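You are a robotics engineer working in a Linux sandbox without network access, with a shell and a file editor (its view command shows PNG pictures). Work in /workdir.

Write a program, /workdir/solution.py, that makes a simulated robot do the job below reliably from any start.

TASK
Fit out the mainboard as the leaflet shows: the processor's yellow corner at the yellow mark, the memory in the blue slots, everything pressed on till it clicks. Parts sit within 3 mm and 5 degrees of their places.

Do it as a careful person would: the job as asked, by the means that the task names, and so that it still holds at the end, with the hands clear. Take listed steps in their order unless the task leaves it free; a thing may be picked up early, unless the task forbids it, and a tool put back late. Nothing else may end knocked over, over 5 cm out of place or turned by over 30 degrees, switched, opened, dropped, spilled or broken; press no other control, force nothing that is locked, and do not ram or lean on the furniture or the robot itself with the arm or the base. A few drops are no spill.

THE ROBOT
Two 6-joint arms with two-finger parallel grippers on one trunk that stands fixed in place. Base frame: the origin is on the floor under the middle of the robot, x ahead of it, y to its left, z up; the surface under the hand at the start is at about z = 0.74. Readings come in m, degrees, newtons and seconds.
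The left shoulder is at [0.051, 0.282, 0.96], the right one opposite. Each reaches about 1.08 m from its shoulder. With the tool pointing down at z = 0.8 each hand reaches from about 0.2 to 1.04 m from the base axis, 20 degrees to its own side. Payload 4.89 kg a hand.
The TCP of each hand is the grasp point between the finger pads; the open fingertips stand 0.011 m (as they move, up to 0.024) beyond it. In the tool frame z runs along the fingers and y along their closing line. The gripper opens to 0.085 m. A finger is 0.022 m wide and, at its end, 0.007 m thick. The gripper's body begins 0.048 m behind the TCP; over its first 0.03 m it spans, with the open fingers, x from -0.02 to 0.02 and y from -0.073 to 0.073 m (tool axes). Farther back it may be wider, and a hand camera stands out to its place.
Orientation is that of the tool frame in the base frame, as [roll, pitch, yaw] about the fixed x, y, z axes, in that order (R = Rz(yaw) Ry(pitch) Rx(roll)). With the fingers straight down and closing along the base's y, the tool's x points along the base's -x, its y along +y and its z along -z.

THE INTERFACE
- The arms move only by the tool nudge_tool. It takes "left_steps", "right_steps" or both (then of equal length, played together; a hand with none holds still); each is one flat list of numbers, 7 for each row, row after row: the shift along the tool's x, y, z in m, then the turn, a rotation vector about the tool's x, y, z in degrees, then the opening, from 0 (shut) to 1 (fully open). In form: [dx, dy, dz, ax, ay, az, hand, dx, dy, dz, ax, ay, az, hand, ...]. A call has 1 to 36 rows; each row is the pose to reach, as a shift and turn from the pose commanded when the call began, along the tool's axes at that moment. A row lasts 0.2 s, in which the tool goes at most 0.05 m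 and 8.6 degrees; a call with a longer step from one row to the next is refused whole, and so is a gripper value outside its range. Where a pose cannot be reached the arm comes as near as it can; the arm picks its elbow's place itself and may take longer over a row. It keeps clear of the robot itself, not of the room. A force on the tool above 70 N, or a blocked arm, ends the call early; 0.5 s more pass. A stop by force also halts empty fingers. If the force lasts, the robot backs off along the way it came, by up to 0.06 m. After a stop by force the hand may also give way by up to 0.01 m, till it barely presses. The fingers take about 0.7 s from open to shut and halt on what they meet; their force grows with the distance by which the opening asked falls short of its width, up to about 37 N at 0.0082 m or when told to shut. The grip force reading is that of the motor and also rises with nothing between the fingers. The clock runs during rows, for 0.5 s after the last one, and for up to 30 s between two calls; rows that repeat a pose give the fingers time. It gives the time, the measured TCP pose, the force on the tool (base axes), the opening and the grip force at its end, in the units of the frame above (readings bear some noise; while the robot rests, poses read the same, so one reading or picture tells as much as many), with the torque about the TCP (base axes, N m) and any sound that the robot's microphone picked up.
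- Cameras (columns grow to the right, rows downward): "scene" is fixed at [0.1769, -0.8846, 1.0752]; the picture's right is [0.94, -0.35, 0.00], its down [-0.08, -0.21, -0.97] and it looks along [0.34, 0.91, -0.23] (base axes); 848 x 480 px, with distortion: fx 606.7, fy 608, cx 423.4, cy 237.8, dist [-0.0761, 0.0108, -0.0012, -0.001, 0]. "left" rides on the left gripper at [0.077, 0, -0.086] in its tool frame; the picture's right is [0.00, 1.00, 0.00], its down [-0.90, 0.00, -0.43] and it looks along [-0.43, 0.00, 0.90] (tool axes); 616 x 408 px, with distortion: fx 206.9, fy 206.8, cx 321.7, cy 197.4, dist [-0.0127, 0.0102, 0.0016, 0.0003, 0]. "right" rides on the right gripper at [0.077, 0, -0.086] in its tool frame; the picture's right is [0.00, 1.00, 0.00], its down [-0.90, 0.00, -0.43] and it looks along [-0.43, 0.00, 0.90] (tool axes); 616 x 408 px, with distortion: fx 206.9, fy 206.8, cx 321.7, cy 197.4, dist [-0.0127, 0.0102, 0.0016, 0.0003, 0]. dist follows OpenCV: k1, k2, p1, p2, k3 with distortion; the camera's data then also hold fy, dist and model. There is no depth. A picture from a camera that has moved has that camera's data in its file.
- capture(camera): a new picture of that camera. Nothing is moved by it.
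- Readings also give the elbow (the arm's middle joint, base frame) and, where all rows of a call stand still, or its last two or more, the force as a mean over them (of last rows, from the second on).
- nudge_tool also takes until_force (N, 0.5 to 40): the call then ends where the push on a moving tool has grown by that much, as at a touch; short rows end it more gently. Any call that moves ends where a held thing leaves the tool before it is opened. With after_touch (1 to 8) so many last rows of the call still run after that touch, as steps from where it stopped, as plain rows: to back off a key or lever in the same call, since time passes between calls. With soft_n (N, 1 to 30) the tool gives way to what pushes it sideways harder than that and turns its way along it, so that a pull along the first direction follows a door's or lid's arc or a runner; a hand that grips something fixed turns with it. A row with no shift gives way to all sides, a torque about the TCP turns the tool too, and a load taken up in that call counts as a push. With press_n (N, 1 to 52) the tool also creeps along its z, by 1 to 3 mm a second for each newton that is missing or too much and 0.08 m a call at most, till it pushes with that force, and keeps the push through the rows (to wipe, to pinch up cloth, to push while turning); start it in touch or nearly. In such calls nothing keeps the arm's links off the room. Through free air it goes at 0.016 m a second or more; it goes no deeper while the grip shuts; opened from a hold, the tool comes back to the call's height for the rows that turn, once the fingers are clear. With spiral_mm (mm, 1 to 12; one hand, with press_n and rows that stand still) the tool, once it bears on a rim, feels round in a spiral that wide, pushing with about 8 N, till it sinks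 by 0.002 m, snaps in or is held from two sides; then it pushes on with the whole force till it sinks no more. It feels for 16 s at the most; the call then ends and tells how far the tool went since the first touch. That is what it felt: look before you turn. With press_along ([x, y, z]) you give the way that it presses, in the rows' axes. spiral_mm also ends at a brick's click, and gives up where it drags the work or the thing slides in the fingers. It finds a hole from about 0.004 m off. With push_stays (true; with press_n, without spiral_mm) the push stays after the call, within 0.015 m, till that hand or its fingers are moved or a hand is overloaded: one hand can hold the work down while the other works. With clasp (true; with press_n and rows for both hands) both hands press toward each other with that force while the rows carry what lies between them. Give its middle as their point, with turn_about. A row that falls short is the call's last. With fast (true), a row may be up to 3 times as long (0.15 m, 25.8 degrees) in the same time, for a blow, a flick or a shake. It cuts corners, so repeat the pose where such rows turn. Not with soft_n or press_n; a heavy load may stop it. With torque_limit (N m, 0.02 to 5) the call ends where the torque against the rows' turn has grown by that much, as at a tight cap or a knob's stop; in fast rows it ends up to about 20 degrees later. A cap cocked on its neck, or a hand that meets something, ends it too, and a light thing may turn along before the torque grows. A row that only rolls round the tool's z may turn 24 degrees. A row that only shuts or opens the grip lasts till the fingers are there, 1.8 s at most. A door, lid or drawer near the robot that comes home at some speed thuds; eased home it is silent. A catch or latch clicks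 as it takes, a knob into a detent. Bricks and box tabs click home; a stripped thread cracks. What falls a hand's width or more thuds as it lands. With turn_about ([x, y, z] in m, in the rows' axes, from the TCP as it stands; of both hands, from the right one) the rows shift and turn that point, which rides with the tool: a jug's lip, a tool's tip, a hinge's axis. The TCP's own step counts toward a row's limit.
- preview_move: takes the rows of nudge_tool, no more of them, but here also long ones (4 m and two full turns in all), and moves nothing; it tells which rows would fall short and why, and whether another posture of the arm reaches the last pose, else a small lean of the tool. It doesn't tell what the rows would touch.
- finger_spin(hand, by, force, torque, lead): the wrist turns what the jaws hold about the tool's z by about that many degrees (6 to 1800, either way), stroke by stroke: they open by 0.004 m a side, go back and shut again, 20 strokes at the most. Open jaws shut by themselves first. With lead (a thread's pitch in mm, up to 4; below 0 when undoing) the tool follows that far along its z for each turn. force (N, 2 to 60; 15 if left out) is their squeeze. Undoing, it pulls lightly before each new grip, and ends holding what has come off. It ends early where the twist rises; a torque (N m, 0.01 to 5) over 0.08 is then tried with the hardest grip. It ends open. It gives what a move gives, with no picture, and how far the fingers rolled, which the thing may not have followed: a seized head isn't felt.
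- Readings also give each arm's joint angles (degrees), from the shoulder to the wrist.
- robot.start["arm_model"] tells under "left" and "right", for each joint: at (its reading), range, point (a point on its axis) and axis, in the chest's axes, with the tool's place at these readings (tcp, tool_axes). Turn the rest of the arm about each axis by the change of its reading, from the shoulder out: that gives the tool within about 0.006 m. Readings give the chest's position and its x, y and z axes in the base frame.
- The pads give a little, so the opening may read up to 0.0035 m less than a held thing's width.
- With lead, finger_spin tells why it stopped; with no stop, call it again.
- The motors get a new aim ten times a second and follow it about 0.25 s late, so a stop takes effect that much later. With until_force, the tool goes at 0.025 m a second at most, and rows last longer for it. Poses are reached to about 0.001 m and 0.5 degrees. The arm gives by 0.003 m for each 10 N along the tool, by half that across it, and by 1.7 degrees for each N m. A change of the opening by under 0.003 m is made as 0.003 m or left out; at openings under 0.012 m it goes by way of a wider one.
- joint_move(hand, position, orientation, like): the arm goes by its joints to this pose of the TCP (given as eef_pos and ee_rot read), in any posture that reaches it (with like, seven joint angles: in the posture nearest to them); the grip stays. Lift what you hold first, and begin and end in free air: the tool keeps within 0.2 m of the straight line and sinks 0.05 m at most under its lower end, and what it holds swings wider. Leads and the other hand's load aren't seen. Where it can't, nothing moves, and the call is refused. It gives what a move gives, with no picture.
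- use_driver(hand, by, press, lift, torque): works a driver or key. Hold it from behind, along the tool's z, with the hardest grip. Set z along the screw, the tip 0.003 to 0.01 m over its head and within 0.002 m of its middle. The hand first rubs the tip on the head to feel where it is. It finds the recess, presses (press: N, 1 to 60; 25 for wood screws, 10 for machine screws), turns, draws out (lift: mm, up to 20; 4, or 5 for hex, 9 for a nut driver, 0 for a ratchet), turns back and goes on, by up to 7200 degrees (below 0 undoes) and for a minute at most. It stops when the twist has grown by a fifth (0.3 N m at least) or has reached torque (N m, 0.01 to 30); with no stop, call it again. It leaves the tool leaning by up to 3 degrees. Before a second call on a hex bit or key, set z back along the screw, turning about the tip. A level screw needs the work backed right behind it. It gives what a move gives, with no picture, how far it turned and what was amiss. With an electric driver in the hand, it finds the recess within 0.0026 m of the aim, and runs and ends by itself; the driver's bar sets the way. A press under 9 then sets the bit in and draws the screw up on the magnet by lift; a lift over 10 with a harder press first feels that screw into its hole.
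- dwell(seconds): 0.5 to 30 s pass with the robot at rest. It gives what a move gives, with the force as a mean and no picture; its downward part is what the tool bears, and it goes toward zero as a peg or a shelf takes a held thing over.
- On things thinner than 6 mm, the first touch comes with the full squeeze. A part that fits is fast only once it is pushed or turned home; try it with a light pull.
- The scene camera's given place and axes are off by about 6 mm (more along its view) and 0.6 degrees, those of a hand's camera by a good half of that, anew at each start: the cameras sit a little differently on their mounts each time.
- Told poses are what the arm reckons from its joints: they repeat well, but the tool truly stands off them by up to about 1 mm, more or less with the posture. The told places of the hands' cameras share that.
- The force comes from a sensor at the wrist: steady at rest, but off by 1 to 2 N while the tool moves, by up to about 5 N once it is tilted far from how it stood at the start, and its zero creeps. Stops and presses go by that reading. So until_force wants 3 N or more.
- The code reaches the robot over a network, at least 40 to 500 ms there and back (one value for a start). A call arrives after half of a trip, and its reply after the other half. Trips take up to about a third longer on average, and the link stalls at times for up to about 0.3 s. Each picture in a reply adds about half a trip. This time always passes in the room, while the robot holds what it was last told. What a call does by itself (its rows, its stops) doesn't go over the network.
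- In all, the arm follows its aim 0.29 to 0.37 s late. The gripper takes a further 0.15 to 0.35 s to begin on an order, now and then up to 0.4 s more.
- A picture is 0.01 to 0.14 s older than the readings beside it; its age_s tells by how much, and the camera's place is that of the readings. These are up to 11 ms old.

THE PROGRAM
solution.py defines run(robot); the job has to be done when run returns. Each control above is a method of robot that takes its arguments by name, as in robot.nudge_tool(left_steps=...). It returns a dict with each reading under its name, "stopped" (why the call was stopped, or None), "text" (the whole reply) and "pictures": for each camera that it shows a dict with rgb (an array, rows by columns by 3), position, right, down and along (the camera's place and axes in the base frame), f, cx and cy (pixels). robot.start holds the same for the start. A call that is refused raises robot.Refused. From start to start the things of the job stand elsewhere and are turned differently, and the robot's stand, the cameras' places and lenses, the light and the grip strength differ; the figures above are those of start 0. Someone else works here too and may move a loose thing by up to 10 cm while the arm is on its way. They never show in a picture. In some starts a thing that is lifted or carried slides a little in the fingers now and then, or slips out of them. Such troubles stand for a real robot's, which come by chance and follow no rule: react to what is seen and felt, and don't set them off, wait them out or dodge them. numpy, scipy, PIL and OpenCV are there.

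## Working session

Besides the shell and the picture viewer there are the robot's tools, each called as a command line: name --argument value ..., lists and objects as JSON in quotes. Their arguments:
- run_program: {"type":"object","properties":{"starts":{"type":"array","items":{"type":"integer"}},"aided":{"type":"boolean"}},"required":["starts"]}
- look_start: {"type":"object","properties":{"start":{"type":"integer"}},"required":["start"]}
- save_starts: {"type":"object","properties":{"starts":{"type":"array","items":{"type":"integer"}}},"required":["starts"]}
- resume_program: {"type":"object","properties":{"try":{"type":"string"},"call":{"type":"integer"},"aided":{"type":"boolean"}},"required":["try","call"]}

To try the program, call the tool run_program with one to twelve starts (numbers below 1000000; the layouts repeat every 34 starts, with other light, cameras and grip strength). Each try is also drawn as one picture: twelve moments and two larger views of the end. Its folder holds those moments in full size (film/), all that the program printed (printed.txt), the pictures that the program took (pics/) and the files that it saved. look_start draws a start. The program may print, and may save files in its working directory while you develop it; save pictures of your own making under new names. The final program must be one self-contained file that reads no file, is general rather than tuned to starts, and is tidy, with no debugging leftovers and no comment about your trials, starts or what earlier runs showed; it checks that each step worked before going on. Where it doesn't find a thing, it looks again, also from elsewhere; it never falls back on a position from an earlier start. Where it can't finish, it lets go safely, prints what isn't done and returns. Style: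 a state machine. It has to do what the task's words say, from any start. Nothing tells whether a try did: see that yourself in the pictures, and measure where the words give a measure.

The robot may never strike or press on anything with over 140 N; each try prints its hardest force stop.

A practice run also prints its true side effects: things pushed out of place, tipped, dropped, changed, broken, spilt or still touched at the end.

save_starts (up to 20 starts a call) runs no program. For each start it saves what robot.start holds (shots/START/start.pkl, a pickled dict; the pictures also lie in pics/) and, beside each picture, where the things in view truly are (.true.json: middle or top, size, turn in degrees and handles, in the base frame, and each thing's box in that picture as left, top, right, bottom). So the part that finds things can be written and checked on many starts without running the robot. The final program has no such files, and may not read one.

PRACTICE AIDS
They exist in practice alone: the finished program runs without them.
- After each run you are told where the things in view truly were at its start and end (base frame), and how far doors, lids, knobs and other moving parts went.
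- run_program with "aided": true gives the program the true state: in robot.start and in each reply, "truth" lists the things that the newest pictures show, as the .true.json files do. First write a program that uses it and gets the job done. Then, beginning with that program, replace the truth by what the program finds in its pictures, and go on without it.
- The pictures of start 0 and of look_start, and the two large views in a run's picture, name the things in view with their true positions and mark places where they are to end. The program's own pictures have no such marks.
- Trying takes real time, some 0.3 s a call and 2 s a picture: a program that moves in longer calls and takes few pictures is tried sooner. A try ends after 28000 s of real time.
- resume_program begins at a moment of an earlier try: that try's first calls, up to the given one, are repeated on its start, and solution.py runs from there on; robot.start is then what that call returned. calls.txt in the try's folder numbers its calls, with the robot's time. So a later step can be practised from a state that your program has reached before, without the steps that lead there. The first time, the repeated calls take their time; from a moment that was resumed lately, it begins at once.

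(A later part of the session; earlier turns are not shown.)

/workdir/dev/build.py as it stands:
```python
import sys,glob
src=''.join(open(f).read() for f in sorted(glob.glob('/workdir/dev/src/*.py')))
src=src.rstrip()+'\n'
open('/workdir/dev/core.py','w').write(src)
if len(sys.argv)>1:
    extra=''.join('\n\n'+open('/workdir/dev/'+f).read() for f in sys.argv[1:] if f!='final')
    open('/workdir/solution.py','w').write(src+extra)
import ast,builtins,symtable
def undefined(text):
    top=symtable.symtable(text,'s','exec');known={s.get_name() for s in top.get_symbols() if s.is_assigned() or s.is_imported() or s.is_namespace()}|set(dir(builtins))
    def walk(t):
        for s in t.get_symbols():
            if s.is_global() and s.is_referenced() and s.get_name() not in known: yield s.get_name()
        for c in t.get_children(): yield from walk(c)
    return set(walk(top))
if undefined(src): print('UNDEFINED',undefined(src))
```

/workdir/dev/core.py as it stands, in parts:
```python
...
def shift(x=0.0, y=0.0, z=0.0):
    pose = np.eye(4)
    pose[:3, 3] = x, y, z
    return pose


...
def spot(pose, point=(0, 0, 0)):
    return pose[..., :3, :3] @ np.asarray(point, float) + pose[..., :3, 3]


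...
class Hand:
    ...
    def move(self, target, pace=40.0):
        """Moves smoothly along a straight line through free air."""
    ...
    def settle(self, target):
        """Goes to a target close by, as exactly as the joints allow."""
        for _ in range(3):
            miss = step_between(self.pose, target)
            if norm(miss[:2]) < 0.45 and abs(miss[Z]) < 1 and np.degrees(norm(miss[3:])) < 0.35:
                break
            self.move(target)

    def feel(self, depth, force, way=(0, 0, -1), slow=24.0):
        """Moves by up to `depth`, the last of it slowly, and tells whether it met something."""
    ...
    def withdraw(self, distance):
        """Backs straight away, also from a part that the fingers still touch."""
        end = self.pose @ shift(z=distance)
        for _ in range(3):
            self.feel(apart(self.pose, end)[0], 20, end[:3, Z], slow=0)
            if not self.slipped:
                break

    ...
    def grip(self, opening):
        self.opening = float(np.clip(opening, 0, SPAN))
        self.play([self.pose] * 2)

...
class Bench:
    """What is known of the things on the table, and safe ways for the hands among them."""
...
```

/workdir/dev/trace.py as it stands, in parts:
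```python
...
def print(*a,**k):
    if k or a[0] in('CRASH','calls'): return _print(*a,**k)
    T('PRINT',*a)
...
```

resume_program --try "031_start201" --call 469 --aided true

```text
start 201: the program ran to its end; ended at 913 s after 11 calls; force stops 0; side effects: none; picture: runs/033_start201/film.png
truly, at the start (base frame, m): processor middle [0.513, -0.249, 0.756], turned -90.0 degrees; processor heat sink middle [0.864, -0.308, 0.758], turned -161.0 degrees; coin cell middle [0.513, -0.309, 0.756], turned -90.0 degrees; push pin middle [0.623, -0.375, 0.762], turned -90.0 degrees; push pin middle [0.663, -0.375, 0.762], turned -90.0 degrees; push pin middle [0.703, -0.375, 0.762], turned -90.0 degrees; push pin middle [0.743, -0.375, 0.762], turned -90.0 degrees; cooler fan middle [0.52, -0.4, 0.747], turned -105.0 degrees; memory stick middle [0.723, 0.269, 0.76], turned -90.0 degrees; memory stick middle [0.723, 0.233, 0.76], turned -90.0 degrees; memory stick middle [0.723, 0.197, 0.76], turned -90.0 degrees; memory stick middle [0.723, 0.161, 0.76], turned -90.0 degrees; red video card middle [0.574, 0.223, 0.784], turned -90.0 degrees; blue network card middle [0.516, 0.235, 0.784], turned -90.0 degrees; security module middle [0.518, 0.147, 0.757], turned -90.0 degrees; narrow heat sink middle [0.507, 0.075, 0.752], turned 60.0 degrees
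truly, at the end (base frame, m): processor heat sink middle [0.698, -0.04, 0.786], turned -90.0 degrees; coin cell middle [0.602, -0.085, 0.767], turned -96.0 degrees; push pin middle [0.661, -0.077, 0.778], turned -63.0 degrees; push pin middle [0.661, -0.003, 0.778], turned -138.0 degrees; push pin middle [0.736, -0.078, 0.779], turned -127.0 degrees; push pin middle [0.736, -0.003, 0.778], turned -47.0 degrees; cooler fan middle [0.698, -0.04, 0.806], turned -90.0 degrees; memory stick middle [0.705, 0.051, 0.778], turned -90.0 degrees; memory stick middle [0.705, 0.032, 0.778], turned -90.0 degrees; memory stick middle [0.705, -0.131, 0.778], turned -90.0 degrees; memory stick middle [0.705, -0.112, 0.778], turned -90.0 degrees; red video card middle [0.574, 0.223, 0.784], turned -90.0 degrees; blue network card middle [0.516, 0.235, 0.784], turned -90.0 degrees; security module middle [0.559, -0.022, 0.776], turned -90.0 degrees; narrow heat sink middle [0.767, -0.013, 0.774], turned 90.0 degrees; narrow heat sink middle [0.767, -0.067, 0.774], turned -90.0 degrees
truly, parts that move: small cooler rotor turns from 0 (shut) to 360 (open) degrees: 1.4 at the start, 1.4 to 1.4 on the way, 1.4 at the end
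aside [597.7 -63.1 814.6] w20.0 [ 0.2 -0.7  0.8] [(array([602., -85., 767.]), 145)] []
start [562.9 -62.3 789.6] w20.0 [ 0.6 -0.4  2.5] [] []
g2 [562.9 -62.3 789.6] w25.9 [0.4 0.  1.6] [(array([602., -85., 767.]), 145)] []
up [562.4 -62.5 834.2] w25.9 [ 1.3 -0.5  0.8] [(array([602., -85., 767.]), 145)] []
```

```bash
cd /workdir; cat > dev/coinx.py <<'EOF'
np.set_printoptions(precision=1,suppress=True,linewidth=200)
def run(robot):
    b=Bench(robot);h=b.hands[1];h.opening=0
    def see(tag):
        r=robot.capture(camera='right');t=[t for t in r['truth'] if 'coin' in t['name']]
        print(tag,spot(h.pose),'w%.1f'%h.width,h.force,[(np.array(x['centre'])*1e3,x['tilt']) for x in t],[l for l in r['text'].splitlines() if l.startswith('heard')])
    P=h.pose;see('0')
    h.move(shift(z=25)@P);h.move(shift(-35,0,25)@P);see('aside');h.move(shift(z=25)@P);h.settle(shift(0.5,0.9,10)@P);h.feel(14,5)
    see('start');h.grip(20.8);see('g1');h.grip(26);h.withdraw(45);see('up')
EOF
python3 dev/build.py coinx.py
```

```text
(no output)
```

resume_program --try "031_start201" --call 469 --aided true

```text
start 201: the program ran to its end; ended at 914 s after 13 calls; force stops 0; side effects: none; picture: runs/034_start201/film.png
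truly, at the start (base frame, m): processor middle [0.513, -0.249, 0.756], turned -90.0 degrees; processor heat sink middle [0.864, -0.308, 0.758], turned -161.0 degrees; coin cell middle [0.513, -0.309, 0.756], turned -90.0 degrees; push pin middle [0.623, -0.375, 0.762], turned -90.0 degrees; push pin middle [0.663, -0.375, 0.762], turned -90.0 degrees; push pin middle [0.703, -0.375, 0.762], turned -90.0 degrees; push pin middle [0.743, -0.375, 0.762], turned -90.0 degrees; cooler fan middle [0.52, -0.4, 0.747], turned -105.0 degrees; memory stick middle [0.723, 0.269, 0.76], turned -90.0 degrees; memory stick middle [0.723, 0.233, 0.76], turned -90.0 degrees; memory stick middle [0.723, 0.197, 0.76], turned -90.0 degrees; memory stick middle [0.723, 0.161, 0.76], turned -90.0 degrees; red video card middle [0.574, 0.223, 0.784], turned -90.0 degrees; blue network card middle [0.516, 0.235, 0.784], turned -90.0 degrees; security module middle [0.518, 0.147, 0.757], turned -90.0 degrees; narrow heat sink middle [0.507, 0.075, 0.752], turned 60.0 degrees
truly, at the end (base frame, m): processor heat sink middle [0.698, -0.04, 0.786], turned -90.0 degrees; coin cell middle [0.563, -0.062, 0.766], turned -96.0 degrees; push pin middle [0.661, -0.077, 0.778], turned -63.0 degrees; push pin middle [0.661, -0.003, 0.778], turned -138.0 degrees; push pin middle [0.736, -0.078, 0.779], turned -127.0 degrees; push pin middle [0.736, -0.003, 0.778], turned -47.0 degrees; cooler fan middle [0.698, -0.04, 0.806], turned -90.0 degrees; memory stick middle [0.705, 0.051, 0.778], turned -90.0 degrees; memory stick middle [0.705, 0.032, 0.778], turned -90.0 degrees; memory stick middle [0.705, -0.131, 0.778], turned -90.0 degrees; memory stick middle [0.705, -0.112, 0.778], turned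 -90.0 degrees; red video card middle [0.574, 0.223, 0.784], turned -90.0 degrees; blue network card middle [0.516, 0.235, 0.784], turned -90.0 degrees; security module middle [0.559, -0.022, 0.776], turned -90.0 degrees; narrow heat sink middle [0.767, -0.013, 0.774], turned 90.0 degrees; narrow heat sink middle [0.767, -0.067, 0.774], turned -90.0 degrees
0 [562.5 -62.5 789.6] w20.0 [ 0.5 -0.6  2.4] [(array([563., -63., 770.]), 2)] []
aside [527.8 -62.9 814.9] w20.0 [ 0.5 -0.2  1.4] [(array([528., -63., 795.]), 2)] []
start [562.9 -61.7 789.7] w20.0 [ 1.  -0.2  1.4] [(array([563., -62., 770.]), 2)] []
g1 [562.8 -61.7 789.7] w21.1 [ 1.  -0.1  1.3] [(array([563., -62., 766.]), 0)] []
up [562.4 -61.9 834.1] w25.9 [ 0.3 -0.9  0.7] [(array([563., -62., 766.]), 0)] []
```

```bash
cd /workdir; cat > dev/coinx.py <<'EOF'
np.set_printoptions(precision=1,suppress=True,linewidth=200)
OFF=(0,-0.1);UP=3.0
def run(robot):
    b=Bench(robot);h=b.hands[1];h.opening=0
    def see(tag):
        r=robot.capture(camera='right');t=[t for t in r['truth'] if 'coin' in t['name']]
        print(tag,spot(h.pose),'w%.1f'%h.width,[(np.array(x['centre'])*1e3,x['tilt']) for x in t])
    P=h.pose;Q=shift(512.7,-309.1,775.5)
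    h.move(shift(z=70)@P);h.move(shift(z=80)@Q);h.move(shift(z=12)@Q);h.settle(Q);h.grip(30);h.move(shift(z=10)@Q);h.move(shift(z=UP)@Q);h.grip(0);see('regrip')
    h.move(shift(z=80)@Q);h.move(shift(z=70)@P);h.settle(shift(*OFF,10)@P);h.feel(14,5)
    see('start');h.grip(20.8);see('g1');h.grip(26);h.withdraw(45);see('up')
EOF
python3 dev/build.py coinx.py
```

```text
(no output)
```

resume_program --try "031_start201" --call 469 --aided true

```text
start 201: the program ran to its end; ended at 930 s after 21 calls; force stops 0; side effects: none; picture: runs/035_start201/film.png
truly, at the start (base frame, m): processor middle [0.513, -0.249, 0.756], turned -90.0 degrees; processor heat sink middle [0.864, -0.308, 0.758], turned -161.0 degrees; coin cell middle [0.513, -0.309, 0.756], turned -90.0 degrees; push pin middle [0.623, -0.375, 0.762], turned -90.0 degrees; push pin middle [0.663, -0.375, 0.762], turned -90.0 degrees; push pin middle [0.703, -0.375, 0.762], turned -90.0 degrees; push pin middle [0.743, -0.375, 0.762], turned -90.0 degrees; cooler fan middle [0.52, -0.4, 0.747], turned -105.0 degrees; memory stick middle [0.723, 0.269, 0.76], turned -90.0 degrees; memory stick middle [0.723, 0.233, 0.76], turned -90.0 degrees; memory stick middle [0.723, 0.197, 0.76], turned -90.0 degrees; memory stick middle [0.723, 0.161, 0.76], turned -90.0 degrees; red video card middle [0.574, 0.223, 0.784], turned -90.0 degrees; blue network card middle [0.516, 0.235, 0.784], turned -90.0 degrees; security module middle [0.518, 0.147, 0.757], turned -90.0 degrees; narrow heat sink middle [0.507, 0.075, 0.752], turned 60.0 degrees
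truly, at the end (base frame, m): processor heat sink middle [0.698, -0.04, 0.786], turned -90.0 degrees; coin cell middle [0.563, -0.062, 0.766], turned -95.0 degrees; push pin middle [0.661, -0.077, 0.778], turned -63.0 degrees; push pin middle [0.661, -0.003, 0.778], turned -138.0 degrees; push pin middle [0.736, -0.078, 0.779], turned -127.0 degrees; push pin middle [0.736, -0.003, 0.778], turned -47.0 degrees; cooler fan middle [0.698, -0.04, 0.806], turned -90.0 degrees; memory stick middle [0.705, 0.051, 0.778], turned -90.0 degrees; memory stick middle [0.705, 0.032, 0.778], turned -90.0 degrees; memory stick middle [0.705, -0.131, 0.778], turned -90.0 degrees; memory stick middle [0.705, -0.112, 0.778], turned -90.0 degrees; red video card middle [0.574, 0.223, 0.784], turned -90.0 degrees; blue network card middle [0.516, 0.235, 0.784], turned -90.0 degrees; security module middle [0.559, -0.022, 0.776], turned -90.0 degrees; narrow heat sink middle [0.767, -0.013, 0.774], turned 90.0 degrees; narrow heat sink middle [0.767, -0.067, 0.774], turned -90.0 degrees
regrip [ 512.6 -309.2  778.6] w20.0 [(array([ 512., -309.,  756.]), 2)]
start [562.4 -62.3 789.7] w20.0 [(array([563., -62., 767.]), 2)]
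g1 [562.4 -62.2 789.7] w21.1 [(array([563., -62., 766.]), 0)]
up [562.3 -62.1 834.9] w26.3 [(array([563., -62., 766.]), 0)]
```

```bash
cd /workdir; sed -i 's/^OFF=.*/OFF=(0,-0.9);UP=3.0/' dev/coinx.py; python3 dev/build.py coinx.py
```

```text
(no output)
```

resume_program --try "031_start201" --call 469 --aided true

```text
start 201: the program ran to its end; ended at 931 s after 22 calls; force stops 0; side effects: none; picture: runs/036_start201/film.png
truly, at the start (base frame, m): processor middle [0.513, -0.249, 0.756], turned -90.0 degrees; processor heat sink middle [0.864, -0.308, 0.758], turned -161.0 degrees; coin cell middle [0.513, -0.309, 0.756], turned -90.0 degrees; push pin middle [0.623, -0.375, 0.762], turned -90.0 degrees; push pin middle [0.663, -0.375, 0.762], turned -90.0 degrees; push pin middle [0.703, -0.375, 0.762], turned -90.0 degrees; push pin middle [0.743, -0.375, 0.762], turned -90.0 degrees; cooler fan middle [0.52, -0.4, 0.747], turned -105.0 degrees; memory stick middle [0.723, 0.269, 0.76], turned -90.0 degrees; memory stick middle [0.723, 0.233, 0.76], turned -90.0 degrees; memory stick middle [0.723, 0.197, 0.76], turned -90.0 degrees; memory stick middle [0.723, 0.161, 0.76], turned -90.0 degrees; red video card middle [0.574, 0.223, 0.784], turned -90.0 degrees; blue network card middle [0.516, 0.235, 0.784], turned -90.0 degrees; security module middle [0.518, 0.147, 0.757], turned -90.0 degrees; narrow heat sink middle [0.507, 0.075, 0.752], turned 60.0 degrees
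truly, at the end (base frame, m): processor heat sink middle [0.698, -0.04, 0.786], turned -90.0 degrees; coin cell middle [0.563, -0.062, 0.766], turned -97.0 degrees; push pin middle [0.661, -0.077, 0.778], turned -63.0 degrees; push pin middle [0.661, -0.003, 0.778], turned -138.0 degrees; push pin middle [0.736, -0.078, 0.779], turned -127.0 degrees; push pin middle [0.736, -0.003, 0.778], turned -47.0 degrees; cooler fan middle [0.698, -0.04, 0.806], turned -90.0 degrees; memory stick middle [0.705, 0.051, 0.778], turned -90.0 degrees; memory stick middle [0.705, 0.032, 0.778], turned -90.0 degrees; memory stick middle [0.705, -0.131, 0.778], turned -90.0 degrees; memory stick middle [0.705, -0.112, 0.778], turned -90.0 degrees; red video card middle [0.574, 0.223, 0.784], turned -90.0 degrees; blue network card middle [0.516, 0.235, 0.784], turned -90.0 degrees; security module middle [0.559, -0.022, 0.776], turned -90.0 degrees; narrow heat sink middle [0.767, -0.013, 0.774], turned 90.0 degrees; narrow heat sink middle [0.767, -0.067, 0.774], turned -90.0 degrees
regrip [ 512.4 -308.7  778.7] w20.0 [(array([ 513., -309.,  756.]), 2)]
start [562.2 -62.2 789.6] w20.0 [(array([563., -62., 767.]), 2)]
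g1 [562.1 -62.1 789.6] w21.1 [(array([563., -62., 766.]), 0)]
up [561.8 -62.2 834.2] w26.3 [(array([563., -62., 766.]), 0)]
```

```bash
cd /workdir; sed -i 's/^OFF=.*/OFF=(1.6,0.3);UP=3.0/' dev/coinx.py; python3 dev/build.py coinx.py
```

```text
(no output)
```

resume_program --try "031_start201" --call 469 --aided true

```text
start 201: the program crashed; ended at 923 s after 16 calls; force stops 0; side effects: none; picture: runs/037_start201/film.png
truly, at the start (base frame, m): processor middle [0.513, -0.249, 0.756], turned -90.0 degrees; processor heat sink middle [0.864, -0.308, 0.758], turned -161.0 degrees; coin cell middle [0.513, -0.309, 0.756], turned -90.0 degrees; push pin middle [0.623, -0.375, 0.762], turned -90.0 degrees; push pin middle [0.663, -0.375, 0.762], turned -90.0 degrees; push pin middle [0.703, -0.375, 0.762], turned -90.0 degrees; push pin middle [0.743, -0.375, 0.762], turned -90.0 degrees; cooler fan middle [0.52, -0.4, 0.747], turned -105.0 degrees; memory stick middle [0.723, 0.269, 0.76], turned -90.0 degrees; memory stick middle [0.723, 0.233, 0.76], turned -90.0 degrees; memory stick middle [0.723, 0.197, 0.76], turned -90.0 degrees; memory stick middle [0.723, 0.161, 0.76], turned -90.0 degrees; red video card middle [0.574, 0.223, 0.784], turned -90.0 degrees; blue network card middle [0.516, 0.235, 0.784], turned -90.0 degrees; security module middle [0.518, 0.147, 0.757], turned -90.0 degrees; narrow heat sink middle [0.507, 0.075, 0.752], turned 60.0 degrees
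truly, at the end (base frame, m): processor heat sink middle [0.698, -0.04, 0.786], turned -90.0 degrees; coin cell middle [0.597, -0.044, 0.762], turned 149.0 degrees; push pin middle [0.661, -0.077, 0.778], turned -63.0 degrees; push pin middle [0.661, -0.003, 0.778], turned -138.0 degrees; push pin middle [0.736, -0.003, 0.778], turned -47.0 degrees; cooler fan middle [0.698, -0.04, 0.806], turned -90.0 degrees; memory stick middle [0.705, 0.051, 0.778], turned -90.0 degrees; memory stick middle [0.705, 0.032, 0.778], turned -90.0 degrees; memory stick middle [0.705, -0.131, 0.778], turned -90.0 degrees; memory stick middle [0.705, -0.112, 0.778], turned -90.0 degrees; red video card middle [0.574, 0.223, 0.784], turned -90.0 degrees; blue network card middle [0.516, 0.235, 0.784], turned -90.0 degrees; security module middle [0.559, -0.022, 0.776], turned -90.0 degrees; narrow heat sink middle [0.767, -0.013, 0.774], turned 90.0 degrees; narrow heat sink middle [0.767, -0.067, 0.774], turned -90.0 degrees; square heat sink middle [0.585, -0.124, 0.771], turned 90.0 degrees
regrip [ 512.1 -309.   779.1] w20.0 [(array([ 512., -309.,  756.]), 2)]
Traceback (most recent call last):
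  File "solution.py", line 2378, in run
    h.move(shift(z=80)@Q);h.move(shift(z=70)@P);h.settle(shift(*OFF,10)@P);h.feel(14,5)
                                                ~~~~~~~~^^^^^^^^^^^^^^^^^^
  File "solution.py", line 1266, in settle
    self.move(target)
    ~~~~~~~~~^^^^^^^^
  File "solution.py", line 1258, in move
    raise Setback(self.stopped or 'the arm fell short of its aim')
<run_path>.Setback: stopped in row 2 (right hand): the held thing left the tool; the commanded pose is now the measured one
```

```bash
cd /workdir/dev; ./rg 031_start201 481 930 "register" | cut -c1-150 | head -70; cat src/c2_search.py
```

```text
481 !! Setback('it does not click') ['[-242.6 520.5 240.2 y-0.0 t0.2]', '[-100.0 -22.0 74.5 y44.7 t0.3]']
481 end [-100.0 -22.0 3.5 y180.0 t0.0] T [48.1 -6.4 4.5] yaw 235.0 tilt 90.0
482 grip r 5.0 -> 5.9
484 feel r 25 9N -> False [-99.2 -22.2 144.4 y44.7 t0.3] w5.9 c 7
484 end [-100.0 -22.0 3.5 y180.0 t0.0] T [48.1 -6.4 4.5] yaw 235.0 tilt 90.0
484 == locate coin cell
490 fit_at [-100.3 -22.0 3.0 y176.6 t0.0] q0.38 moved 0.6 3.4
490 end [-100.0 -22.0 3.5 y180.0 t0.0] T [48.1 -6.4 4.5] yaw 235.0 tilt 90.0
490 == search coin cell
522 search [-34.8 -74.7 -1.2 y151.7 t75.0] q0.25
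522 search [-46.1 -30.1 12.3 y86.6 t74.0] q0.30
528 fit_at [-51.2 -28.0 10.3 y153.5 t74.3] q0.29 moved 0.5 43.6
528 weighed 0.00
534 search [-99.3 -17.9 -3.1 y17.2 t27.6] q0.19
534 search [-77.5 -59.5 13.7 y-17.2 t117.5] q0.18
542 search [54.0 310.8 6.0 y135.1 t107.1] q0.31
542 search [49.0 315.7 -8.7 y-65.4 t25.7] q0.27
548 search [52.7 194.2 -4.8 y-32.9 t30.9] q0.26
548 search [62.2 193.4 -4.7 y-33.6 t163.9] q0.28
554 search [110.2 202.5 1.2 y-170.1 t91.7] q0.32
554 search [129.2 193.5 -10.3 y-23.7 t24.3] q0.24
560 search [120.4 311.1 3.6 y-145.9 t83.4] q0.28
560 search [87.7 311.3 3.1 y-127.7 t84.0] q0.32
568 search [-45.8 -30.1 11.4 y-162.0 t71.6] q0.34
568 search [-46.5 -29.7 11.4 y170.0 t71.4] q0.32
574 fit_at [-45.7 -30.6 13.1 y167.4 t78.7] q0.25 moved 1.9 10.6
574 weighed 0.00
574 search [-1.8 95.4 42.5 y172.5 t72.6] q0.26
574 search [38.1 21.3 64.3 y-105.9 t129.5] q0.35
580 fit_at [40.8 21.8 59.9 y-22.7 t90.0] q0.23 moved 4.1 103.9
580 weighed 0.00
586 search [-45.0 -26.5 12.4 y126.4 t111.8] q0.33
586 search [-45.6 -30.1 11.5 y161.8 t70.6] q0.33
592 fit_at [-45.7 -30.5 13.2 y167.4 t79.6] q0.24 moved 1.5 11.5
592 weighed 0.00
592 search [-4.9 107.8 47.1 y153.9 t22.9] q0.25
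592 search [43.6 14.9 64.9 y-163.0 t151.0] q0.32
598 fit_at [38.2 20.8 57.5 y112.6 t180.0] q0.14 moved 7.2 166.1
598 weighed 0.12
604 search [90.0 22.8 33.9 y130.7 t105.2] q0.48
604 search [26.3 21.8 67.9 y-151.4 t124.7] q0.28
610 fit_at [22.7 22.2 66.8 y-176.8 t89.9] q0.14 moved 3.9 37.8
610 weighed 0.00
610 search [4.9 92.9 33.4 y5.1 t42.1] q0.29
610 search [55.5 -111.7 15.0 y-18.5 t56.3] q0.23
610 search [5.7 457.7 -17.6 y8.0 t0.1] q0.39
617 fit_at [5.0 454.4 -13.8 y7.1 t33.9] q0.14 moved 4.6 33.8
617 weighed 0.06
617 !! Setback('it is not in sight') ['[0.8 458.3 69.1 y-0.0 t0.3]', '[-243.6 -438.2 241.9 y0.1 t0.1]']
617 end [-100.0 -22.0 3.5 y180.0 t0.0] T [48.1 -6.4 4.5] yaw 235.0 tilt 90.0
618 grip l 85.0 -> 84.7
620 feel l 25 9N -> False [1.1 458.1 138.9 y-0.0 t0.3] w84.7 c 6
620 end [-100.0 -22.0 3.5 y180.0 t0.0] T [48.1 -6.4 4.5] yaw 235.0 tilt 90.0
620 == locate coin cell
627 fit_at [-100.4 -21.9 0.9 y-173.9 t0.0] q0.42 moved 2.6 6.1
627 end [-100.0 -22.0 3.5 y180.0 t0.0] T [48.1 -6.4 4.5] yaw 235.0 tilt 90.0
627 == search coin cell
659 search [-34.9 -75.1 -1.9 y23.2 t76.8] q0.29
659 search [-48.6 -29.3 11.2 y137.5 t76.2] q0.27
665 search [-100.3 -18.8 -1.6 y-135.6 t141.2] q0.23
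665 search [-97.8 -18.2 -3.6 y-166.6 t46.5] q0.19
672 search [92.8 311.3 6.7 y-171.7 t103.8] q0.31
672 search [108.0 315.2 -6.7 y-51.8 t27.7] q0.27
678 search [88.4 195.3 5.5 y-5.6 t70.1] q0.33
678 search [39.7 196.5 2.1 y51.9 t69.8] q0.28
684 fit_at [39.6 199.1 2.1 y62.4 t89.9] q0.34 moved 2.8 22.7
684 weighed 0.00
690 search [37.7 314.1 6.0 y-71.8 t75.8] q0.33
690 search [55.6 309.9 5.2 y17.8 t109.9] q0.37
696 fit_at [57.9 307.1 2.1 y8.7 t89.8] q0.38 moved 4.4 22.2
SLOT_DEPTH = 14    # how deep an upright part may stand in a rack or a seat


def attitudes(symmetry=1, fallen=False):
    """Ways in which a thing may be turned: upright, or else on any face and leaning too."""
    leans = [shift()]
    if fallen:
        spins = np.arange(0, 360 / symmetry, 90)
        leans += [turn('x', angle) @ turn('z', spin) for angle in (45, 90, 135) for spin in spins]
        leans.append(turn('x', 180))
    return [turn('z', yaw) @ lean for lean in leans
            for yaw in np.arange(0, 360 / (symmetry if abs(lean[Z, Z]) > 0.99 else 1), 15)]


def promising(shape, points, views):
    """Which points have one of a shape's main tones, and edges around them, in most views."""
    share = np.bincount(shape.aspects[1][-1].ravel()) / shape.aspects[1][-1].size
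    votes, seen = np.zeros((2, len(points)))
    for view in views:
        pixels = view.project(points)
        shown = np.flatnonzero(view.shows(pixels, view.grain(points) * view.focal))
        if len(shown):
            column, row = pixels[shown].round().astype(int).T
            fitting = np.max([likeness(view.rgb[row, column], tone)
                              for tone in np.flatnonzero(share > 0.15)], 0)
            near_edge = view.edge_distance[row, column] < 0.7 * shape.radius / view.grain(points[shown])
            votes[shown] += (fitting > 0.4) & near_edge
            seen[shown] += 1
    return votes > 0.6 * seen


def distinct(shape, poses, scores, count):
    """The best of many poses, leaving out near copies and crowds in one place."""
    order = np.argsort(-scores)[:4000]
    poses, chosen = poses[order], []
    middles, crowd = spot(poses, shape.middle), np.zeros(len(order))
    while len(chosen) < count and crowd.min() < 1:
        best = np.argmax(crowd < 1)
        chosen.append(poses[best])
        near = norm(middles - middles[best], axis=1) < 0.6 * shape.radius
        alike = np.sum(poses[:, :3, :3] * poses[best, :3, :3], (1, 2)) > 2.7
        crowd += near * np.where(alike, 1, 2.5 / count)
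    return np.array(chosen)


def lattice(reach, spacing):
    """Level offsets in a square grid."""
    across = [np.arange(-(r // spacing), r // spacing + 1) * spacing for r in np.broadcast_to(reach, 2)]
    return np.stack(np.meshgrid(*across, [0.0]), -1).reshape(-1, 3)


def shifted(pose, offsets):
    poses = np.tile(pose, (len(offsets), 1, 1))
    poses[:, :3, 3] += offsets
    return poses


def has_room(shape, pose, blockers, depth=3.5):
    """Whether a shape in a pose runs no deeper than so much into anything but a slot."""
    return overlap(Body(shape, shift(z=SLOT_DEPTH * (tilt_of(pose) < 30)) @ pose), blockers) < depth


def best_fits(shape, poses, views, blockers, play, upright):
    """Sifts poses that may be off by `play` down to a few fits that run into nothing else."""
    if not len(poses):
        return []
    for stride, keep in ((8, 20000), (3, 3000)):
        if len(poses) > keep:
            poses = poses[np.argsort(-rough_scores(shape, poses, views, play, stride))[:keep]]
    poses = distinct(shape, poses, rough_scores(shape, poses, views, play), 30 if upright else 90)
    levers = np.sqrt(shape.radius ** 2 - (np.ptp(shape.corners, axis=0) / 2) ** 2 + 1)
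    spread = np.r_[play, play, 3, np.minimum(6 / levers, 0.22)] * ((1, 1, 0, 0, 0, 1) if upright else 1)
    poses = distinct(shape, *climb(shape, poses, views, spread), 12)
    information = doubt((10, 10, 1), (0.3, 0.3, 10)) if upright else UNSURE
    fits = [refine(shape, pose, views, blockers, information) for pose in poses]
    return [fit for fit in fits if has_room(shape, fit.pose, blockers)]


def resting_poses(shape, views, blockers, grid, ways, changes):
    """Poses worth a closer look: on the grid's level or, given changes, wherever there are some."""
    table, poses = grid[0, Z], []
    floor = np.maximum(ground(grid + [0, 0, 85], blockers if changes else []), table)
    depths = [round(-carry(way, shape.corners - shape.middle)[:, Z].min()) for way in ways]
    for level in 6.6 * np.unique(np.round((floor - table) / 6.6)):
        borne = cKDTree(grid[floor > table + level - 4]).query(grid)[0] < 0.5 * shape.radius
        middles = {}
        for depth in set(depths):
            points = grid[borne & (floor < table + level + depth + 4)] + [0, 0, level + depth]
            points = points[promising(shape, points, views)]
            middles[depth] = points[changes.novelty(points) > 0.25] if changes else points
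        poses += [shifted(way, middles[depth] - spot(way, shape.middle))
                  for way, depth in zip(ways, depths)]
    return np.concatenate(poses)


def search(shape, views, blockers, centre, reach, ways, changes=None):
    """Fits of a shape within reach of a point of the table, best first."""
    upright = all(tilt_of(way) < 1 for way in ways)
    rivals = [kind.shape for kind in KINDS] if changes else [shape]
    covers = [Body(body.shape.wrapping, body.pose) if body.shape in rivals else body
              for body in blockers[1:] if changes or body.shape in rivals]
    views = [view.masked(covers) for view in views] if covers else views
    spacing = max(3.5, shape.radius / 7)
    poses = resting_poses(shape, views, blockers, lattice(reach, spacing) + centre, ways, changes)
    weighed = changes.weighed if changes else lambda shape, fit: fit
    fits = [weighed(shape, fit) for fit in best_fits(shape, poses, views, blockers, spacing / 2, upright)]
    if fits:
        qualities = np.array([fit.quality for fit in fits])
        for pose in distinct(shape, np.array([fit.pose for fit in fits]), qualities, 2):
            spins = [(0, 0, 0), (0, 0, 0.5), (0, 0, -0.5), *pose[:3, 2 * upright:3].T]
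            turned = [stepped(pose, np.r_[0, 0, 0, spin] * np.pi, shape.middle) for spin in spins]
            nearby = lattice(0.6 * shape.radius, spacing / 3)
            poses = np.concatenate([shifted(start, nearby) for start in turned])
            fits += [weighed(shape, fit) for fit in best_fits(shape, poses, views, blockers, spacing / 5, upright)]
    return sorted(fits, key=quality, reverse=True)


def search_part(kind, views, blockers, centre, reach, changes=None):
    """The best fit of a part: upright on the table or, given changes, any way up on anything."""
    ways, fits = attitudes(max(kind.symmetry, kind.lookalikes), fallen=bool(changes)), [Fit(None, 0)]
    for shape in filter(None, (kind.shape, kind.leaning)):
        own = [way for way in ways if kind.guise(way)[0] is shape and kind.may_rest(way)]
        fits += [fit for fit in own and search(shape, views, blockers, centre, reach, own, changes)
                 if kind.guise(fit.pose)[0] is shape and kind.may_rest(fit.pose)]
    return max(fits, key=quality)


def fit_in_hand(kind, hand_pose, place, views):
    """Fits a held part, which may have slid or swung between the pads since it had that place."""
    play, pinch = doubt((3, 0.15, 4), (0.4, 6, 0.15), hand_pose), spot(inv(place), (0, 0, -17))
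    starts = [hand_pose @ stepped(place, [0, 0, -slide, 0, swing, 0], pinch) @ alias
              for slide, swing, alias in product((0, 5, 10, -4), (0, -0.2, 0.2), kind.aliases)]

    def merit(fit):
        distance, angle = apart(fit.pose, kind.guise(starts[0])[1], pinch)
        return fit.quality / (1 + min(distance, 8) / 40 + angle / 150)

    return max((refine(*kind.guise(start), views, [], play) for start in starts), key=merit)


def ripple(kind, pose, view, blockers):
    """How well a view shows stripes where a part has fins, and none where it has its sole."""
    block = max((part.corners for part in kind.shape.prisms), key=lambda corners: np.ptp(corners[:, Z]))
    (side, end, top), foot = block.max(0), block[:, Z].min()
    lines = [(0, top, (0, 0, 1), 2), (0, foot, (0, 0, -1), -2)]
    lines += [(way * side, z, (way, 0, 0), weight) for way in (1, -1)
              for z, weight in ((foot + 2, -1), ((foot + top) / 2, 1), (top - 2, 1))]
    along, total = np.arange(-0.7 * end, 0.7 * end, 0.5), 0
    wave = np.hanning(len(along)) * np.exp(2j * np.pi * along / kind.fins)
    for x, z, normal, weight in lines:
        points = carry(pose @ shift(x, 0, z), np.outer(along, (0, 1, 0)))
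        pixels = view.project(points)
        shown = view.framed(pixels) & ~hidden(view.eye, points, [*blockers, *view.hands])
        light = view.colours(pixels).max(-1) + 1
        stripes = 4 * abs(np.mean(wave * (light / light.mean() - 1)))
        facing = pose[:3, :3] @ normal @ unit(view.eye - points.mean(0))
        total += weight * (stripes - 0.12) * max(facing - 0.2, 0) * (shown.mean() > 0.8)
    return total


def glint(line, pose, view):
    """How clearly a view shows the first half of a line on a part's side lighter than the second."""
    points = carry(pose, np.linspace(*line, 40))
    pixels, normal = view.project(points), pose[:3, :2] @ unit(np.add(*line)[:2])
    first, second = view.colours(pixels)[:, 0].reshape(2, -1).mean(1)
    facing = max(normal @ unit(view.eye - points.mean(0)) - 0.2, 0)
    return facing * (first - 1.3 * second) * (view.shows(pixels).mean() > 0.7)


def right_way_round(kind, pose, views, blockers):
    """Of the turns that give a part the same outline, the one that its marks and fins show."""
    shape = kind.shape
    flips = [shift(), shift(z=2 * shape.middle[Z]) @ turn('x', 180)][:1 + kind.reversible]
    poses = np.array([pose @ flip @ turn('z', 360 * k / kind.lookalikes) for flip in flips
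                      for k in range(max(kind.lookalikes // kind.symmetry, 1))])
    evidence = 4 * poses[:, Z, Z] + 2 * (np.arange(len(poses)) == 0)
    for view in views:
        points = carry(pose, shape.surface(spot(inv(pose), view.eye), 70)[0])
        pixels = view.project(points)
        area = cv2.contourArea(cv2.convexHull(pixels.astype(np.float32))) / len(points)
        shown = view.framed(pixels) & ~hidden(view.eye, points, [*blockers, *view.hands])
        for index, back in enumerate(inv(poses)):
            tones = shape.cast(spot(back, view.eye), carry(back, points))[1]
            coloured = shown & (tones < TONE['black'])
            evidence[index] += area * (likeness(view.colours(pixels), tones) - 0.5)[coloured].sum()
            if kind.fins:
                evidence[index] += 40 * ripple(kind, poses[index], view, blockers)
            if kind.badge:
                evidence[index] += 4 * glint(kind.badge, poses[index], view)
    return poses[evidence.argmax()]


class Changes:
    """What differs between earlier views and new ones from the same places."""

    SAME, EXPLAINED, NEW = range(3)

    def __init__(self, before, after, level, things, gone, come, origin):
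        self.views, self.things, self.origin, self.masks = after, things, origin, []
        for old, new in zip(before, after):
            bare = likeness(new.rgb, TONE['light']) > 0.5
            explained = self.cover(new, come, 5) | self.cover(new, gone, 31) & bare
            self.masks.append(self.differs(old, new, level) * (self.NEW - explained))

    @staticmethod
    def differs(old, new, level):
        pixels = np.stack(np.meshgrid(*map(np.arange, new.size)), -1)
        then = old.colours(old.project(new.on_level(pixels.reshape(-1, 2), level)).reshape(pixels.shape))
        then *= np.median((new.rgb / then.clip(1))[then.min(-1) > 80], 0)
        near = np.ones((3, 3))
        excess = np.maximum(new.rgb - cv2.dilate(then, near), cv2.erode(then, near) - new.rgb).clip(0)
        differs = norm(cv2.GaussianBlur(excess, (0, 0), 1), axis=-1) > 7 + 0.11 * norm(then, axis=-1)
        return cv2.dilate(differs.astype(np.uint8), near)

    @staticmethod
    def cover(view, bodies, margin):
        mask = np.zeros(view.size[::-1], np.uint8)
        for body in bodies:
            corners = view.project(carry(body.pose, body.shape.wrapping.corners))
            cv2.fillConvexPoly(mask, cv2.convexHull(corners.astype(np.int32)), 1)
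        return cv2.dilate(mask, np.ones((margin, margin)))

    def votes(self, points):
        """For each point, how many views show it the same, changed by a known move, and new."""
        counts = np.zeros((3, len(points)))
        for view, mask in zip(self.views, self.masks):
            pixels = view.project(points)
            seen = np.flatnonzero(view.shows(pixels))
            seen = seen[~hidden(view.eye, points[seen], self.things)]
            column, row = pixels[seen].round().astype(int).T
            counts[mask[row, column], seen] += 1
        return counts

    def novelty(self, points):
        """From 0 for points that look as they did to 1 for those at which something is new.

        Close to its origin, a part may have lain askew all along.
        """
        same, explained, new = self.votes(points)
        shape = self.origin.shape
        close = norm(points - spot(self.origin.pose, shape.middle), axis=1) < 45
        return np.maximum((new + 0.6 * explained + 0.3) / (same + explained + new + 0.5), close)

    def weighed(self, shape, fit):
        """Marks a fit down if it rests on what has been there all along."""
        points = np.vstack([shape.surface(spot(inv(fit.pose), view.eye), 5)[0] for view in self.views])
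        novelty = self.novelty(carry(fit.pose, points)).mean()
        return Fit(fit.pose, fit.quality * np.interp(novelty, (0.15, 0.7), (0.4, 1)))

    def places(self, grid, count):
        """The places over a level grid at which most is new, best first."""
        grid[:, Z] = ground(grid + [0, 0, 85], self.things) + 3
        same, _, new = self.votes(grid)
        weights = np.maximum(new - same / 2 - 0.9, 0) / (new + same + 1)
        points, weights = grid[weights > 0], weights[weights > 0]
        for _ in range(count):
            if len(points):
                sums = [weights[near].sum() for near in cKDTree(points).query_ball_point(points, 20)]
                yield points[np.argmax(sums)]
                far = norm(points - points[np.argmax(sums)], axis=1) > 60
                points, weights = points[far], weights[far]
```

```bash
cd /workdir/dev; cat viz.py; cat py
```

```text
import pickle,glob,json,os
from core import *
np.set_printoptions(precision=2,suppress=True,linewidth=200)
def pic(f):
    p=json.load(open(f[:-4]+'.json'));p['rgb']=cv2.imread(f)[:,:,::-1].copy();return p
class Run:
    def __init__(s,d):
        d=sorted(glob.glob(f'/workdir/runs/{d}'+('' if '_' in d else '*')))[0];s.d=d
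        s.log=pickle.load(open(d+'/log.pkl','rb'))
        F=sorted([f for f in glob.glob(d+'/pics/*.png') if int(os.path.basename(f).split('_')[0])>0],key=lambda f:int(os.path.basename(f).split('_')[0]))
        F=F[len(F)-len(s.log):] if len(F)>len(s.log) else F
        s.name=d.split('start')[-1]
        s.e={int(os.path.basename(f).split('_')[0]):(f,l) for f,l in zip(F,s.log)};s.c={};s.ids=list(s.e)
    def __getitem__(s,i):
        if i not in s.c:
            f,l=s.e[i];v=View(pic(f),l['pose'].copy(),l['gains'],[Body(gripper(round(min(w,85))),p) for p,w in l['hands']]);v.l=l;v.i=i;s.c[i]=v
        return s.c[i]
    def tag(s,t,side=None): return [s[i] for i in s.ids if s.e[i][1]['tag']==t and side in(None,s.e[i][1]['side'])]
def runs(p): return [Run(os.path.basename(d)) for d in sorted(glob.glob(f'/workdir/runs/{p}_*'),key=lambda d:int(d.split('start')[-1]))]
SHAPES=[BOARD,LEAFLET]+[r.shape for r in RACKS]
import time
def draw(v,bodies,at=None,half=None,size=450,col=(255,0,255),raw=False,blockers=()):
    if at is None: c=v.size/2;hx,hy=v.size/2
    else: c=v.project(np.array([at]))[0];hx=hy=half/v.grain(at)
    k=size/2/hx;M=np.array([[k,0,k*(hx-c[0])],[0,k,k*(hy-c[1])]])
    im=cv2.warpAffine(v.rgb,M,(size,int(2*hy*k)),flags=cv2.INTER_CUBIC);im=np.ascontiguousarray((255*np.clip(im/255,0,1)**.75).astype(np.uint8))
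    for b in bodies:
        eye=spot(inv(b.pose),v.eye)
        if (b.shape.tones==TONE['other']).all() or raw:
            P,T,A,B=b.shape.edges;s=P-eye;P=P[np.sum(s*A,1)*np.sum(s*B,1)<0]
            P=P[b.shape.cast(eye,P)[0]>norm(P-eye,axis=1)-.5]
        else:
            P=b.shape.outline(eye,0.5).points;P=P[~hidden(v.eye,carry(b.pose,P),[*v.hands,*blockers])]
        P=carry(b.pose,P);P=P[carry(inv(v.pose),P)[:,2]>5]
        for u in v.project(P)@M[:,:2].T+M[:,2]:
            if abs(u).max()<5000: cv2.circle(im,tuple(np.round(u*16).astype(int)),12,col,-1,cv2.LINE_AA,4)
    cv2.putText(im,str(getattr(v,'i','')),(3,14),0,.5,(255,255,0),1)
    return im
def sheet(ims,cols):
    H=max(i.shape[0] for i in ims);W=max(i.shape[1] for i in ims)
    ims=[cv2.copyMakeBorder(i,0,H-i.shape[0],0,W-i.shape[1],0) for i in ims]
    while len(ims)%cols: ims.append(ims[0]*0)
    cv2.imwrite('/tmp/m.png',np.vstack([np.hstack(ims[i:i+cols]) for i in range(0,len(ims),cols)])[:,:,::-1])
def plane(v,T,u,w,k=6,tick=5):
    """rectified picture of the xy plane of frame T (x right, y up) with ticks"""
    a,b=np.meshgrid(np.arange(u[0],u[1],1/k),np.arange(w[1],w[0],-1/k))
    uv=v.project(carry(T,np.c_[a.ravel(),b.ravel(),a.ravel()*0])).reshape(*a.shape,2).astype(np.float32)
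    im=np.ascontiguousarray((255*np.clip(cv2.remap(v.rgb,uv,None,cv2.INTER_CUBIC)/255,0,1)**.7).astype(np.uint8))
    xs=[x for x in range(int(u[0]),int(u[1])) if x%tick==0];ys=[y for y in range(int(w[0]),int(w[1])) if y%tick==0]
    for x in xs:
        for y in ys: cv2.circle(im,(round((x-u[0])*k),round((w[1]-y)*k)),1 if x%(2*tick)==0 and y%(2*tick)==0 else 0,(255,0,255),-1)
        if x%(2*tick)==0: cv2.putText(im,str(x),(int((x-u[0])*k)-8,10),0,.35,(255,255,0),1)
    for y in ys:
        if y%(2*tick)==0: cv2.putText(im,str(y),(0,int((w[1]-y)*k)+4),0,.35,(255,255,0),1)
    return im
if os.path.exists('/tmp/m.png'): os.remove('/tmp/m.png')
NAMES={k.name:k for k in KINDS};NAMES['blue network card']=NETWORK_CARD;NAMES['red video card']=VIDEO_CARD
def tpose(t):
    k=NAMES[t['name']];P=turn('z',t['yaw']+90);m=k.shape.middle.copy()
    if k is PROCESSOR_SINK: m[2]=18
    return shift(*(np.array(t['centre'])*1e3-spot(P,m)))@P
def truths(vs):
    T=[]
    for v in vs:
        for t in v.l['truth'] or []:
            if t['name'] in NAMES and not any(t['name']==u['name'] and norm(np.subtract(t['centre'],u['centre']))<.008 for u in T): T.append(t)
    return [(NAMES[t['name']],tpose(t),t['tilt']) for t in T]
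RPOS=[(-150,-234),(20,-336),(60,256),(-115,255)]
def tboard(R):
    P=[p for k,p,_ in truths([R[i] for i in R.ids[:2]]) if k is VIDEO_CARD]
    c=[t for i in R.ids[:2] for t in R.e[i][1]['truth'] if t['name']=='red video card'][0]['centre']
    return shift(c[0]*1e3+89,c[1]*1e3-262.8,759.6)
def tfix(R):
    b=tboard(R);return [Body(BOARD,b)]+[Body(r.shape,b@shift(*p,-19.6)) for r,p in zip(RACKS,RPOS)]
def err(k,p,q):
    n=max(k.symmetry,k.lookalikes);d=spot(p,k.shape.middle)-spot(q,k.shape.middle)
    return np.r_[d,tilt_of(p),(yaw_of(p)-yaw_of(q)+180/n)%(360/n)-180/n]
def cases(p='010'):
    for R in runs(p):
        if not R.tag('survey'): continue
        fx=tfix(R)+[Body(TABLE,shift(z=740))]
        for n,k in NAMES.items():
            vs=R.tag(n if 'card' not in n else 'security module')[:3]
            if not vs or n in('network card','video card'): continue
            T=truths(vs[-1:]);aim=spot(vs[-1].l['hands'][0][0]);c=[t for t in T if t[0] is k]
            if not c: continue
            _,P,tilt=min(c,key=lambda t:norm((spot(t[1])-aim)[:2]))
            if tilt>3 or (k is NARROW_SINK and R.name in('14','32')): continue
            yield R,k,P,vs,fx+[Body(kk.shape,p) for kk,p,_ in T if p is not P]
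class Fake:
    start=pickle.load(open('../shots/0/start.pkl','rb'))
def bench_of(R):
    B=Bench(Fake);B.board=tboard(R);B.fixtures=tfix(R);L=pickle.load(open(R.d+'/leaf.pkl','rb'));B.fixtures.append(Body(LEAFLET,shift(*spot(L)[:2],740)@turn('z',yaw_of(L))))
    for r,F in zip(RACKS,B.fixtures[1:]): B.parts+=[Part(k,F.pose@shift(*p)) for k,p in r.stock]
    B.parts+=[Part(k,shift(*spot(p)[:2],740)@turn('z',yaw_of(p))) for k,p,_ in truths(R.tag('survey')) if k in(FAN,PROCESSOR_SINK,NARROW_SINK,SQUARE_SINK)]
    for h in B.hands: h.reading=shift(420,h.outward*480,1000)
    return B
def desc(s):
    if s is None or s.pose is None: return '-'
    at=s.pose@s.grasp.hold;return '%s(w%.0f o%.0f y%.0f t%.0f c%.1f+%.1f)'%(s.hand.side[0],s.grasp.width,s.opening,yaw_of(at),tilt_of(at),s.cost,s.grasp.cost)
def rdesc(r): return 'NONE' if not r else desc(r.start)+('=>' if r.final else '->')+desc(r.goal)+(' taker '+desc(r.taker) if r.taker else '')
def pairs(R,kind=None):
    """measure pairs: (views, kind, believed pose)"""
    I=[i for i in R.ids if R.e[i][1]['tag']=='measure']
    for a,b in zip(I,I[1:]):
        la,lb=R.e[a][1],R.e[b][1]
        if lb['n']!=la['n']+1: continue
        k,p=[(KINDS[k],p) for k,p,h,s in la['parts'] if h][0]
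        if kind in(None,k): yield [R[a],R[b]],k,p
def others_of(l,skip):
    return [Body(TABLE,shift(z=spot(l['board'])[Z]-19.6))]+[Body(SHAPES[s],p) for s,p in l['fixtures']]+[Body(KINDS[k].shape,p) for j,(k,p,h,s) in enumerate(l['parts']) if j!=skip]
def located(R):
    """(ids of 3 locate views, aim id, part index, kind, pose as picked)"""
    for n,i in enumerate(R.ids):
        l=R.e[i][1]
        if l['tag']=='pick' and R.e[R.ids[n-1]][1]['tag']=='locate':
            at=spot(l['hands'][0][0],(0,0,-65))
            j=int(np.argmin([norm(spot(p,KINDS[k].shape.middle)-at)+1e3*s for k,p,h,s in l['parts']]))
            yield R.ids[n-3:n],i,j,KINDS[l['parts'][j][0]],l['parts'][j][1]


def job_at(l,j):
    """a Job as it stood at a logged view, with part j in work"""
    Fake.Refused=KeyError;J=Job(Fake);b=J.bench;b.board=l['board'];b.table=spot(b.board)[Z]-19.6
    b.fixtures=[Body(SHAPES[s],p) for s,p in l['fixtures']];b.parts=[Part(KINDS[k],p.copy(),None,s) for k,p,h,s in l['parts']]
    for h in b.hands: h.reading=shift(420,h.outward*480,1000)
    J.part=b.parts[j];k=J.part.kind;J.seat=b.board@shift(*k.seats[min(sum(p.seated for p in b.parts if p.kind is k),len(k.seats)-1)]);J.source=J.part.pose
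    return J
def Bd(J,p): p=inv(J.bench.board)@p;return '[%.1f %.1f %.1f y%.1f t%.1f]'%(*spot(p,J.part.kind.shape.middle),yaw_of(p),tilt_of(p))
def lost(d,a,b,k):
    R=Run(d);S=R.tag('survey')[:12]
    L=[R[i] for i in R.ids if a<R.e[i][1]['n']<=b][-12:]
    l=L[-1].l;first=[R.e[i][1] for i in R.ids if R.e[i][1]['tag']=='locate'][0]
    j=[j for j,(kk,p,h,s) in enumerate(l['parts']) if KINDS[kk] is k and not s and apart(p,first['parts'][j][1])[0]>20][0]
    gone=[Body(KINDS[kk].shape,p0) for n,((kk,p,h,s),(_,p0,_,_)) in enumerate(zip(l['parts'],first['parts'])) if s or n==j]
    come=[Body(KINDS[kk].shape,p) for kk,p,h,s in l['parts'] if s]
    return R,L,l,j,Changes(S,L,752,others_of(l,j),gone,come,Body(k.shape,first['parts'][j][1]))
LOST=[('017_start0',927,953,MODULE),('017_start11',183,208,PIN),('017_start13',291,316,PIN),('017_start13',699,725,NARROW_SINK)]
def upto(R,n,c=3): return [R[i] for i in [i for i in R.ids if R.e[i][1]['n']<=n][-c:]]
def tr_of(V,k,near=None):
    T=[t for v in V[::-1] for t in v.l['truth'] or [] if NAMES.get(t['name']) is k]
    t=T[0] if near is None else min(T,key=lambda t:norm(np.array(t['centre'])*1e3-near))
    return np.array(t['centre'])*1e3,t
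def idx(l,k,near=None):
    return min([j for j,(kk,p,h,s) in enumerate(l['parts']) if KINDS[kk] is k and not s],key=lambda j:0 if near is None else norm(spot(l['parts'][j][1])-near))
def slides(d):
    """call numbers at which slide_out began"""
    R=Run(d);return R,[(int(l.split()[0]),l.split('slide_out')[1].strip()) for l in open(R.d+'/trace.txt') if '== slide_out' in l]
def changes_at(R,n,j):
    """Changes from the last overview up to call n"""
    ids=[i for i in R.ids if R.e[i][1]['n']<=n];tags=[R.e[i][1]['tag'] for i in ids]
    s=max(a for a in range(1,len(ids)) if tags[a]=='search' and tags[a-1]!='search')
    L=[R[i] for i in R.ids[s:s+12]];l=L[-1].l;first=[R.e[i][1] for i in R.ids if R.e[i][1]['tag']=='locate'][0]
    gone=[Body(KINDS[kk].shape,p0) for m,((kk,p,h,st),(_,p0,_,_)) in enumerate(zip(l['parts'],first['parts'])) if st or m==j]
    come=[b for b in gone if b.pose[2,3]>750]+[Body(KINDS[kk].shape,p) for kk,p,h,st in l['parts'] if st]
    k=KINDS[l['parts'][j][0]]
    return Changes(R.tag('survey')[:12],L,752,others_of(l,j),gone,come,Body(k.shape,first['parts'][j][1])),s+12
def inwork(R,l,k):
    first=[R.e[i][1] for i in R.ids if R.e[i][1]['tag']=='locate'][0];seat=l['board']@shift(*k.seats[sum(s for kk,p,h,s in l['parts'] if KINDS[kk] is k)])
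    return min([j for j,(kk,p,h,s) in enumerate(l['parts']) if KINDS[kk] is k and not s],key=lambda j:norm(spot(first['parts'][j][1],k.shape.middle)-spot(seat)))
import core
def stages(k,V,oth,ch,P,centre,reach):
    shape=k.shape
    f=refine(shape,P,V,oth);f=refine(shape,f.pose,V,oth);P=f.pose
    twins=[Body(shape.wrapping,b.pose) for b in oth if b.shape is shape];M=[v.masked(twins+oth[1:]) for v in V]
    b=V[0].l['board'];m=spot(P,shape.middle)
    print('true',spot(inv(b),m),tilt_of(P),'q %.2f masked %.2f weighed %.2f'%(f.quality,refine(shape,P,M,oth).quality,ch.weighed(shape,f).quality),'clear %.1f'%clearance(Body(shape,P),oth,0),'promising',promising(shape,m[None],M),'novel',ch.novelty(m[None]))
    sp=max(3.5,shape.radius/7);Q=resting_poses(shape,M,oth,lattice(reach,sp)+centre,attitudes(max(k.symmetry,k.lookalikes),True),ch)
    def near(Q):
        d=norm(spot(Q,shape.middle)-m,axis=1);a=np.min([np.degrees(np.arccos(np.clip((np.sum(Q[:,:3,:3]*(P@turn('z',360*i/max(k.symmetry,k.lookalikes)))[:3,:3],(1,2))-1)/2,-1,1))) for i in range(max(k.symmetry,k.lookalikes))],0);return d,a
    d,a=near(Q);s=rough_scores(shape,Q,M,sp/2);ok=(d<15)&(a<32)
    print(len(Q),'near',ok.sum(),'rank',ok.any() and (s>s[ok].max()).sum(),'score %.3f best %.3f true %.3f'%(s[ok].max() if ok.any() else 0,s.max(),rough_scores(shape,P[None],M,sp/2)[0]))
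    Q=distinct(shape,Q,s,30);d,a=near(Q);i=np.argmin(d+a/2);print('top30 %.0f %.0f'%(d[i],a[i]))
    Q,s=climb(shape,Q,M,np.array([sp/2,sp/2,3,.2,.2,.12]));d,a=near(Q);i=np.argmin(d+a/2);print('climbed %.0f %.0f rank %d'%(d[i],a[i],(s>s[i]).sum()),s[i],s.max(),rough_scores(shape,P[None],M,sp/2*.15))
    return P
#!/bin/bash
rm -f /tmp/m.png; cd /workdir/dev; python3 build.py; (echo "from viz import *"; cat) > _tmp.py; OMP_NUM_THREADS=1 OPENBLAS_NUM_THREADS=1 python3 _tmp.py "$@"
```

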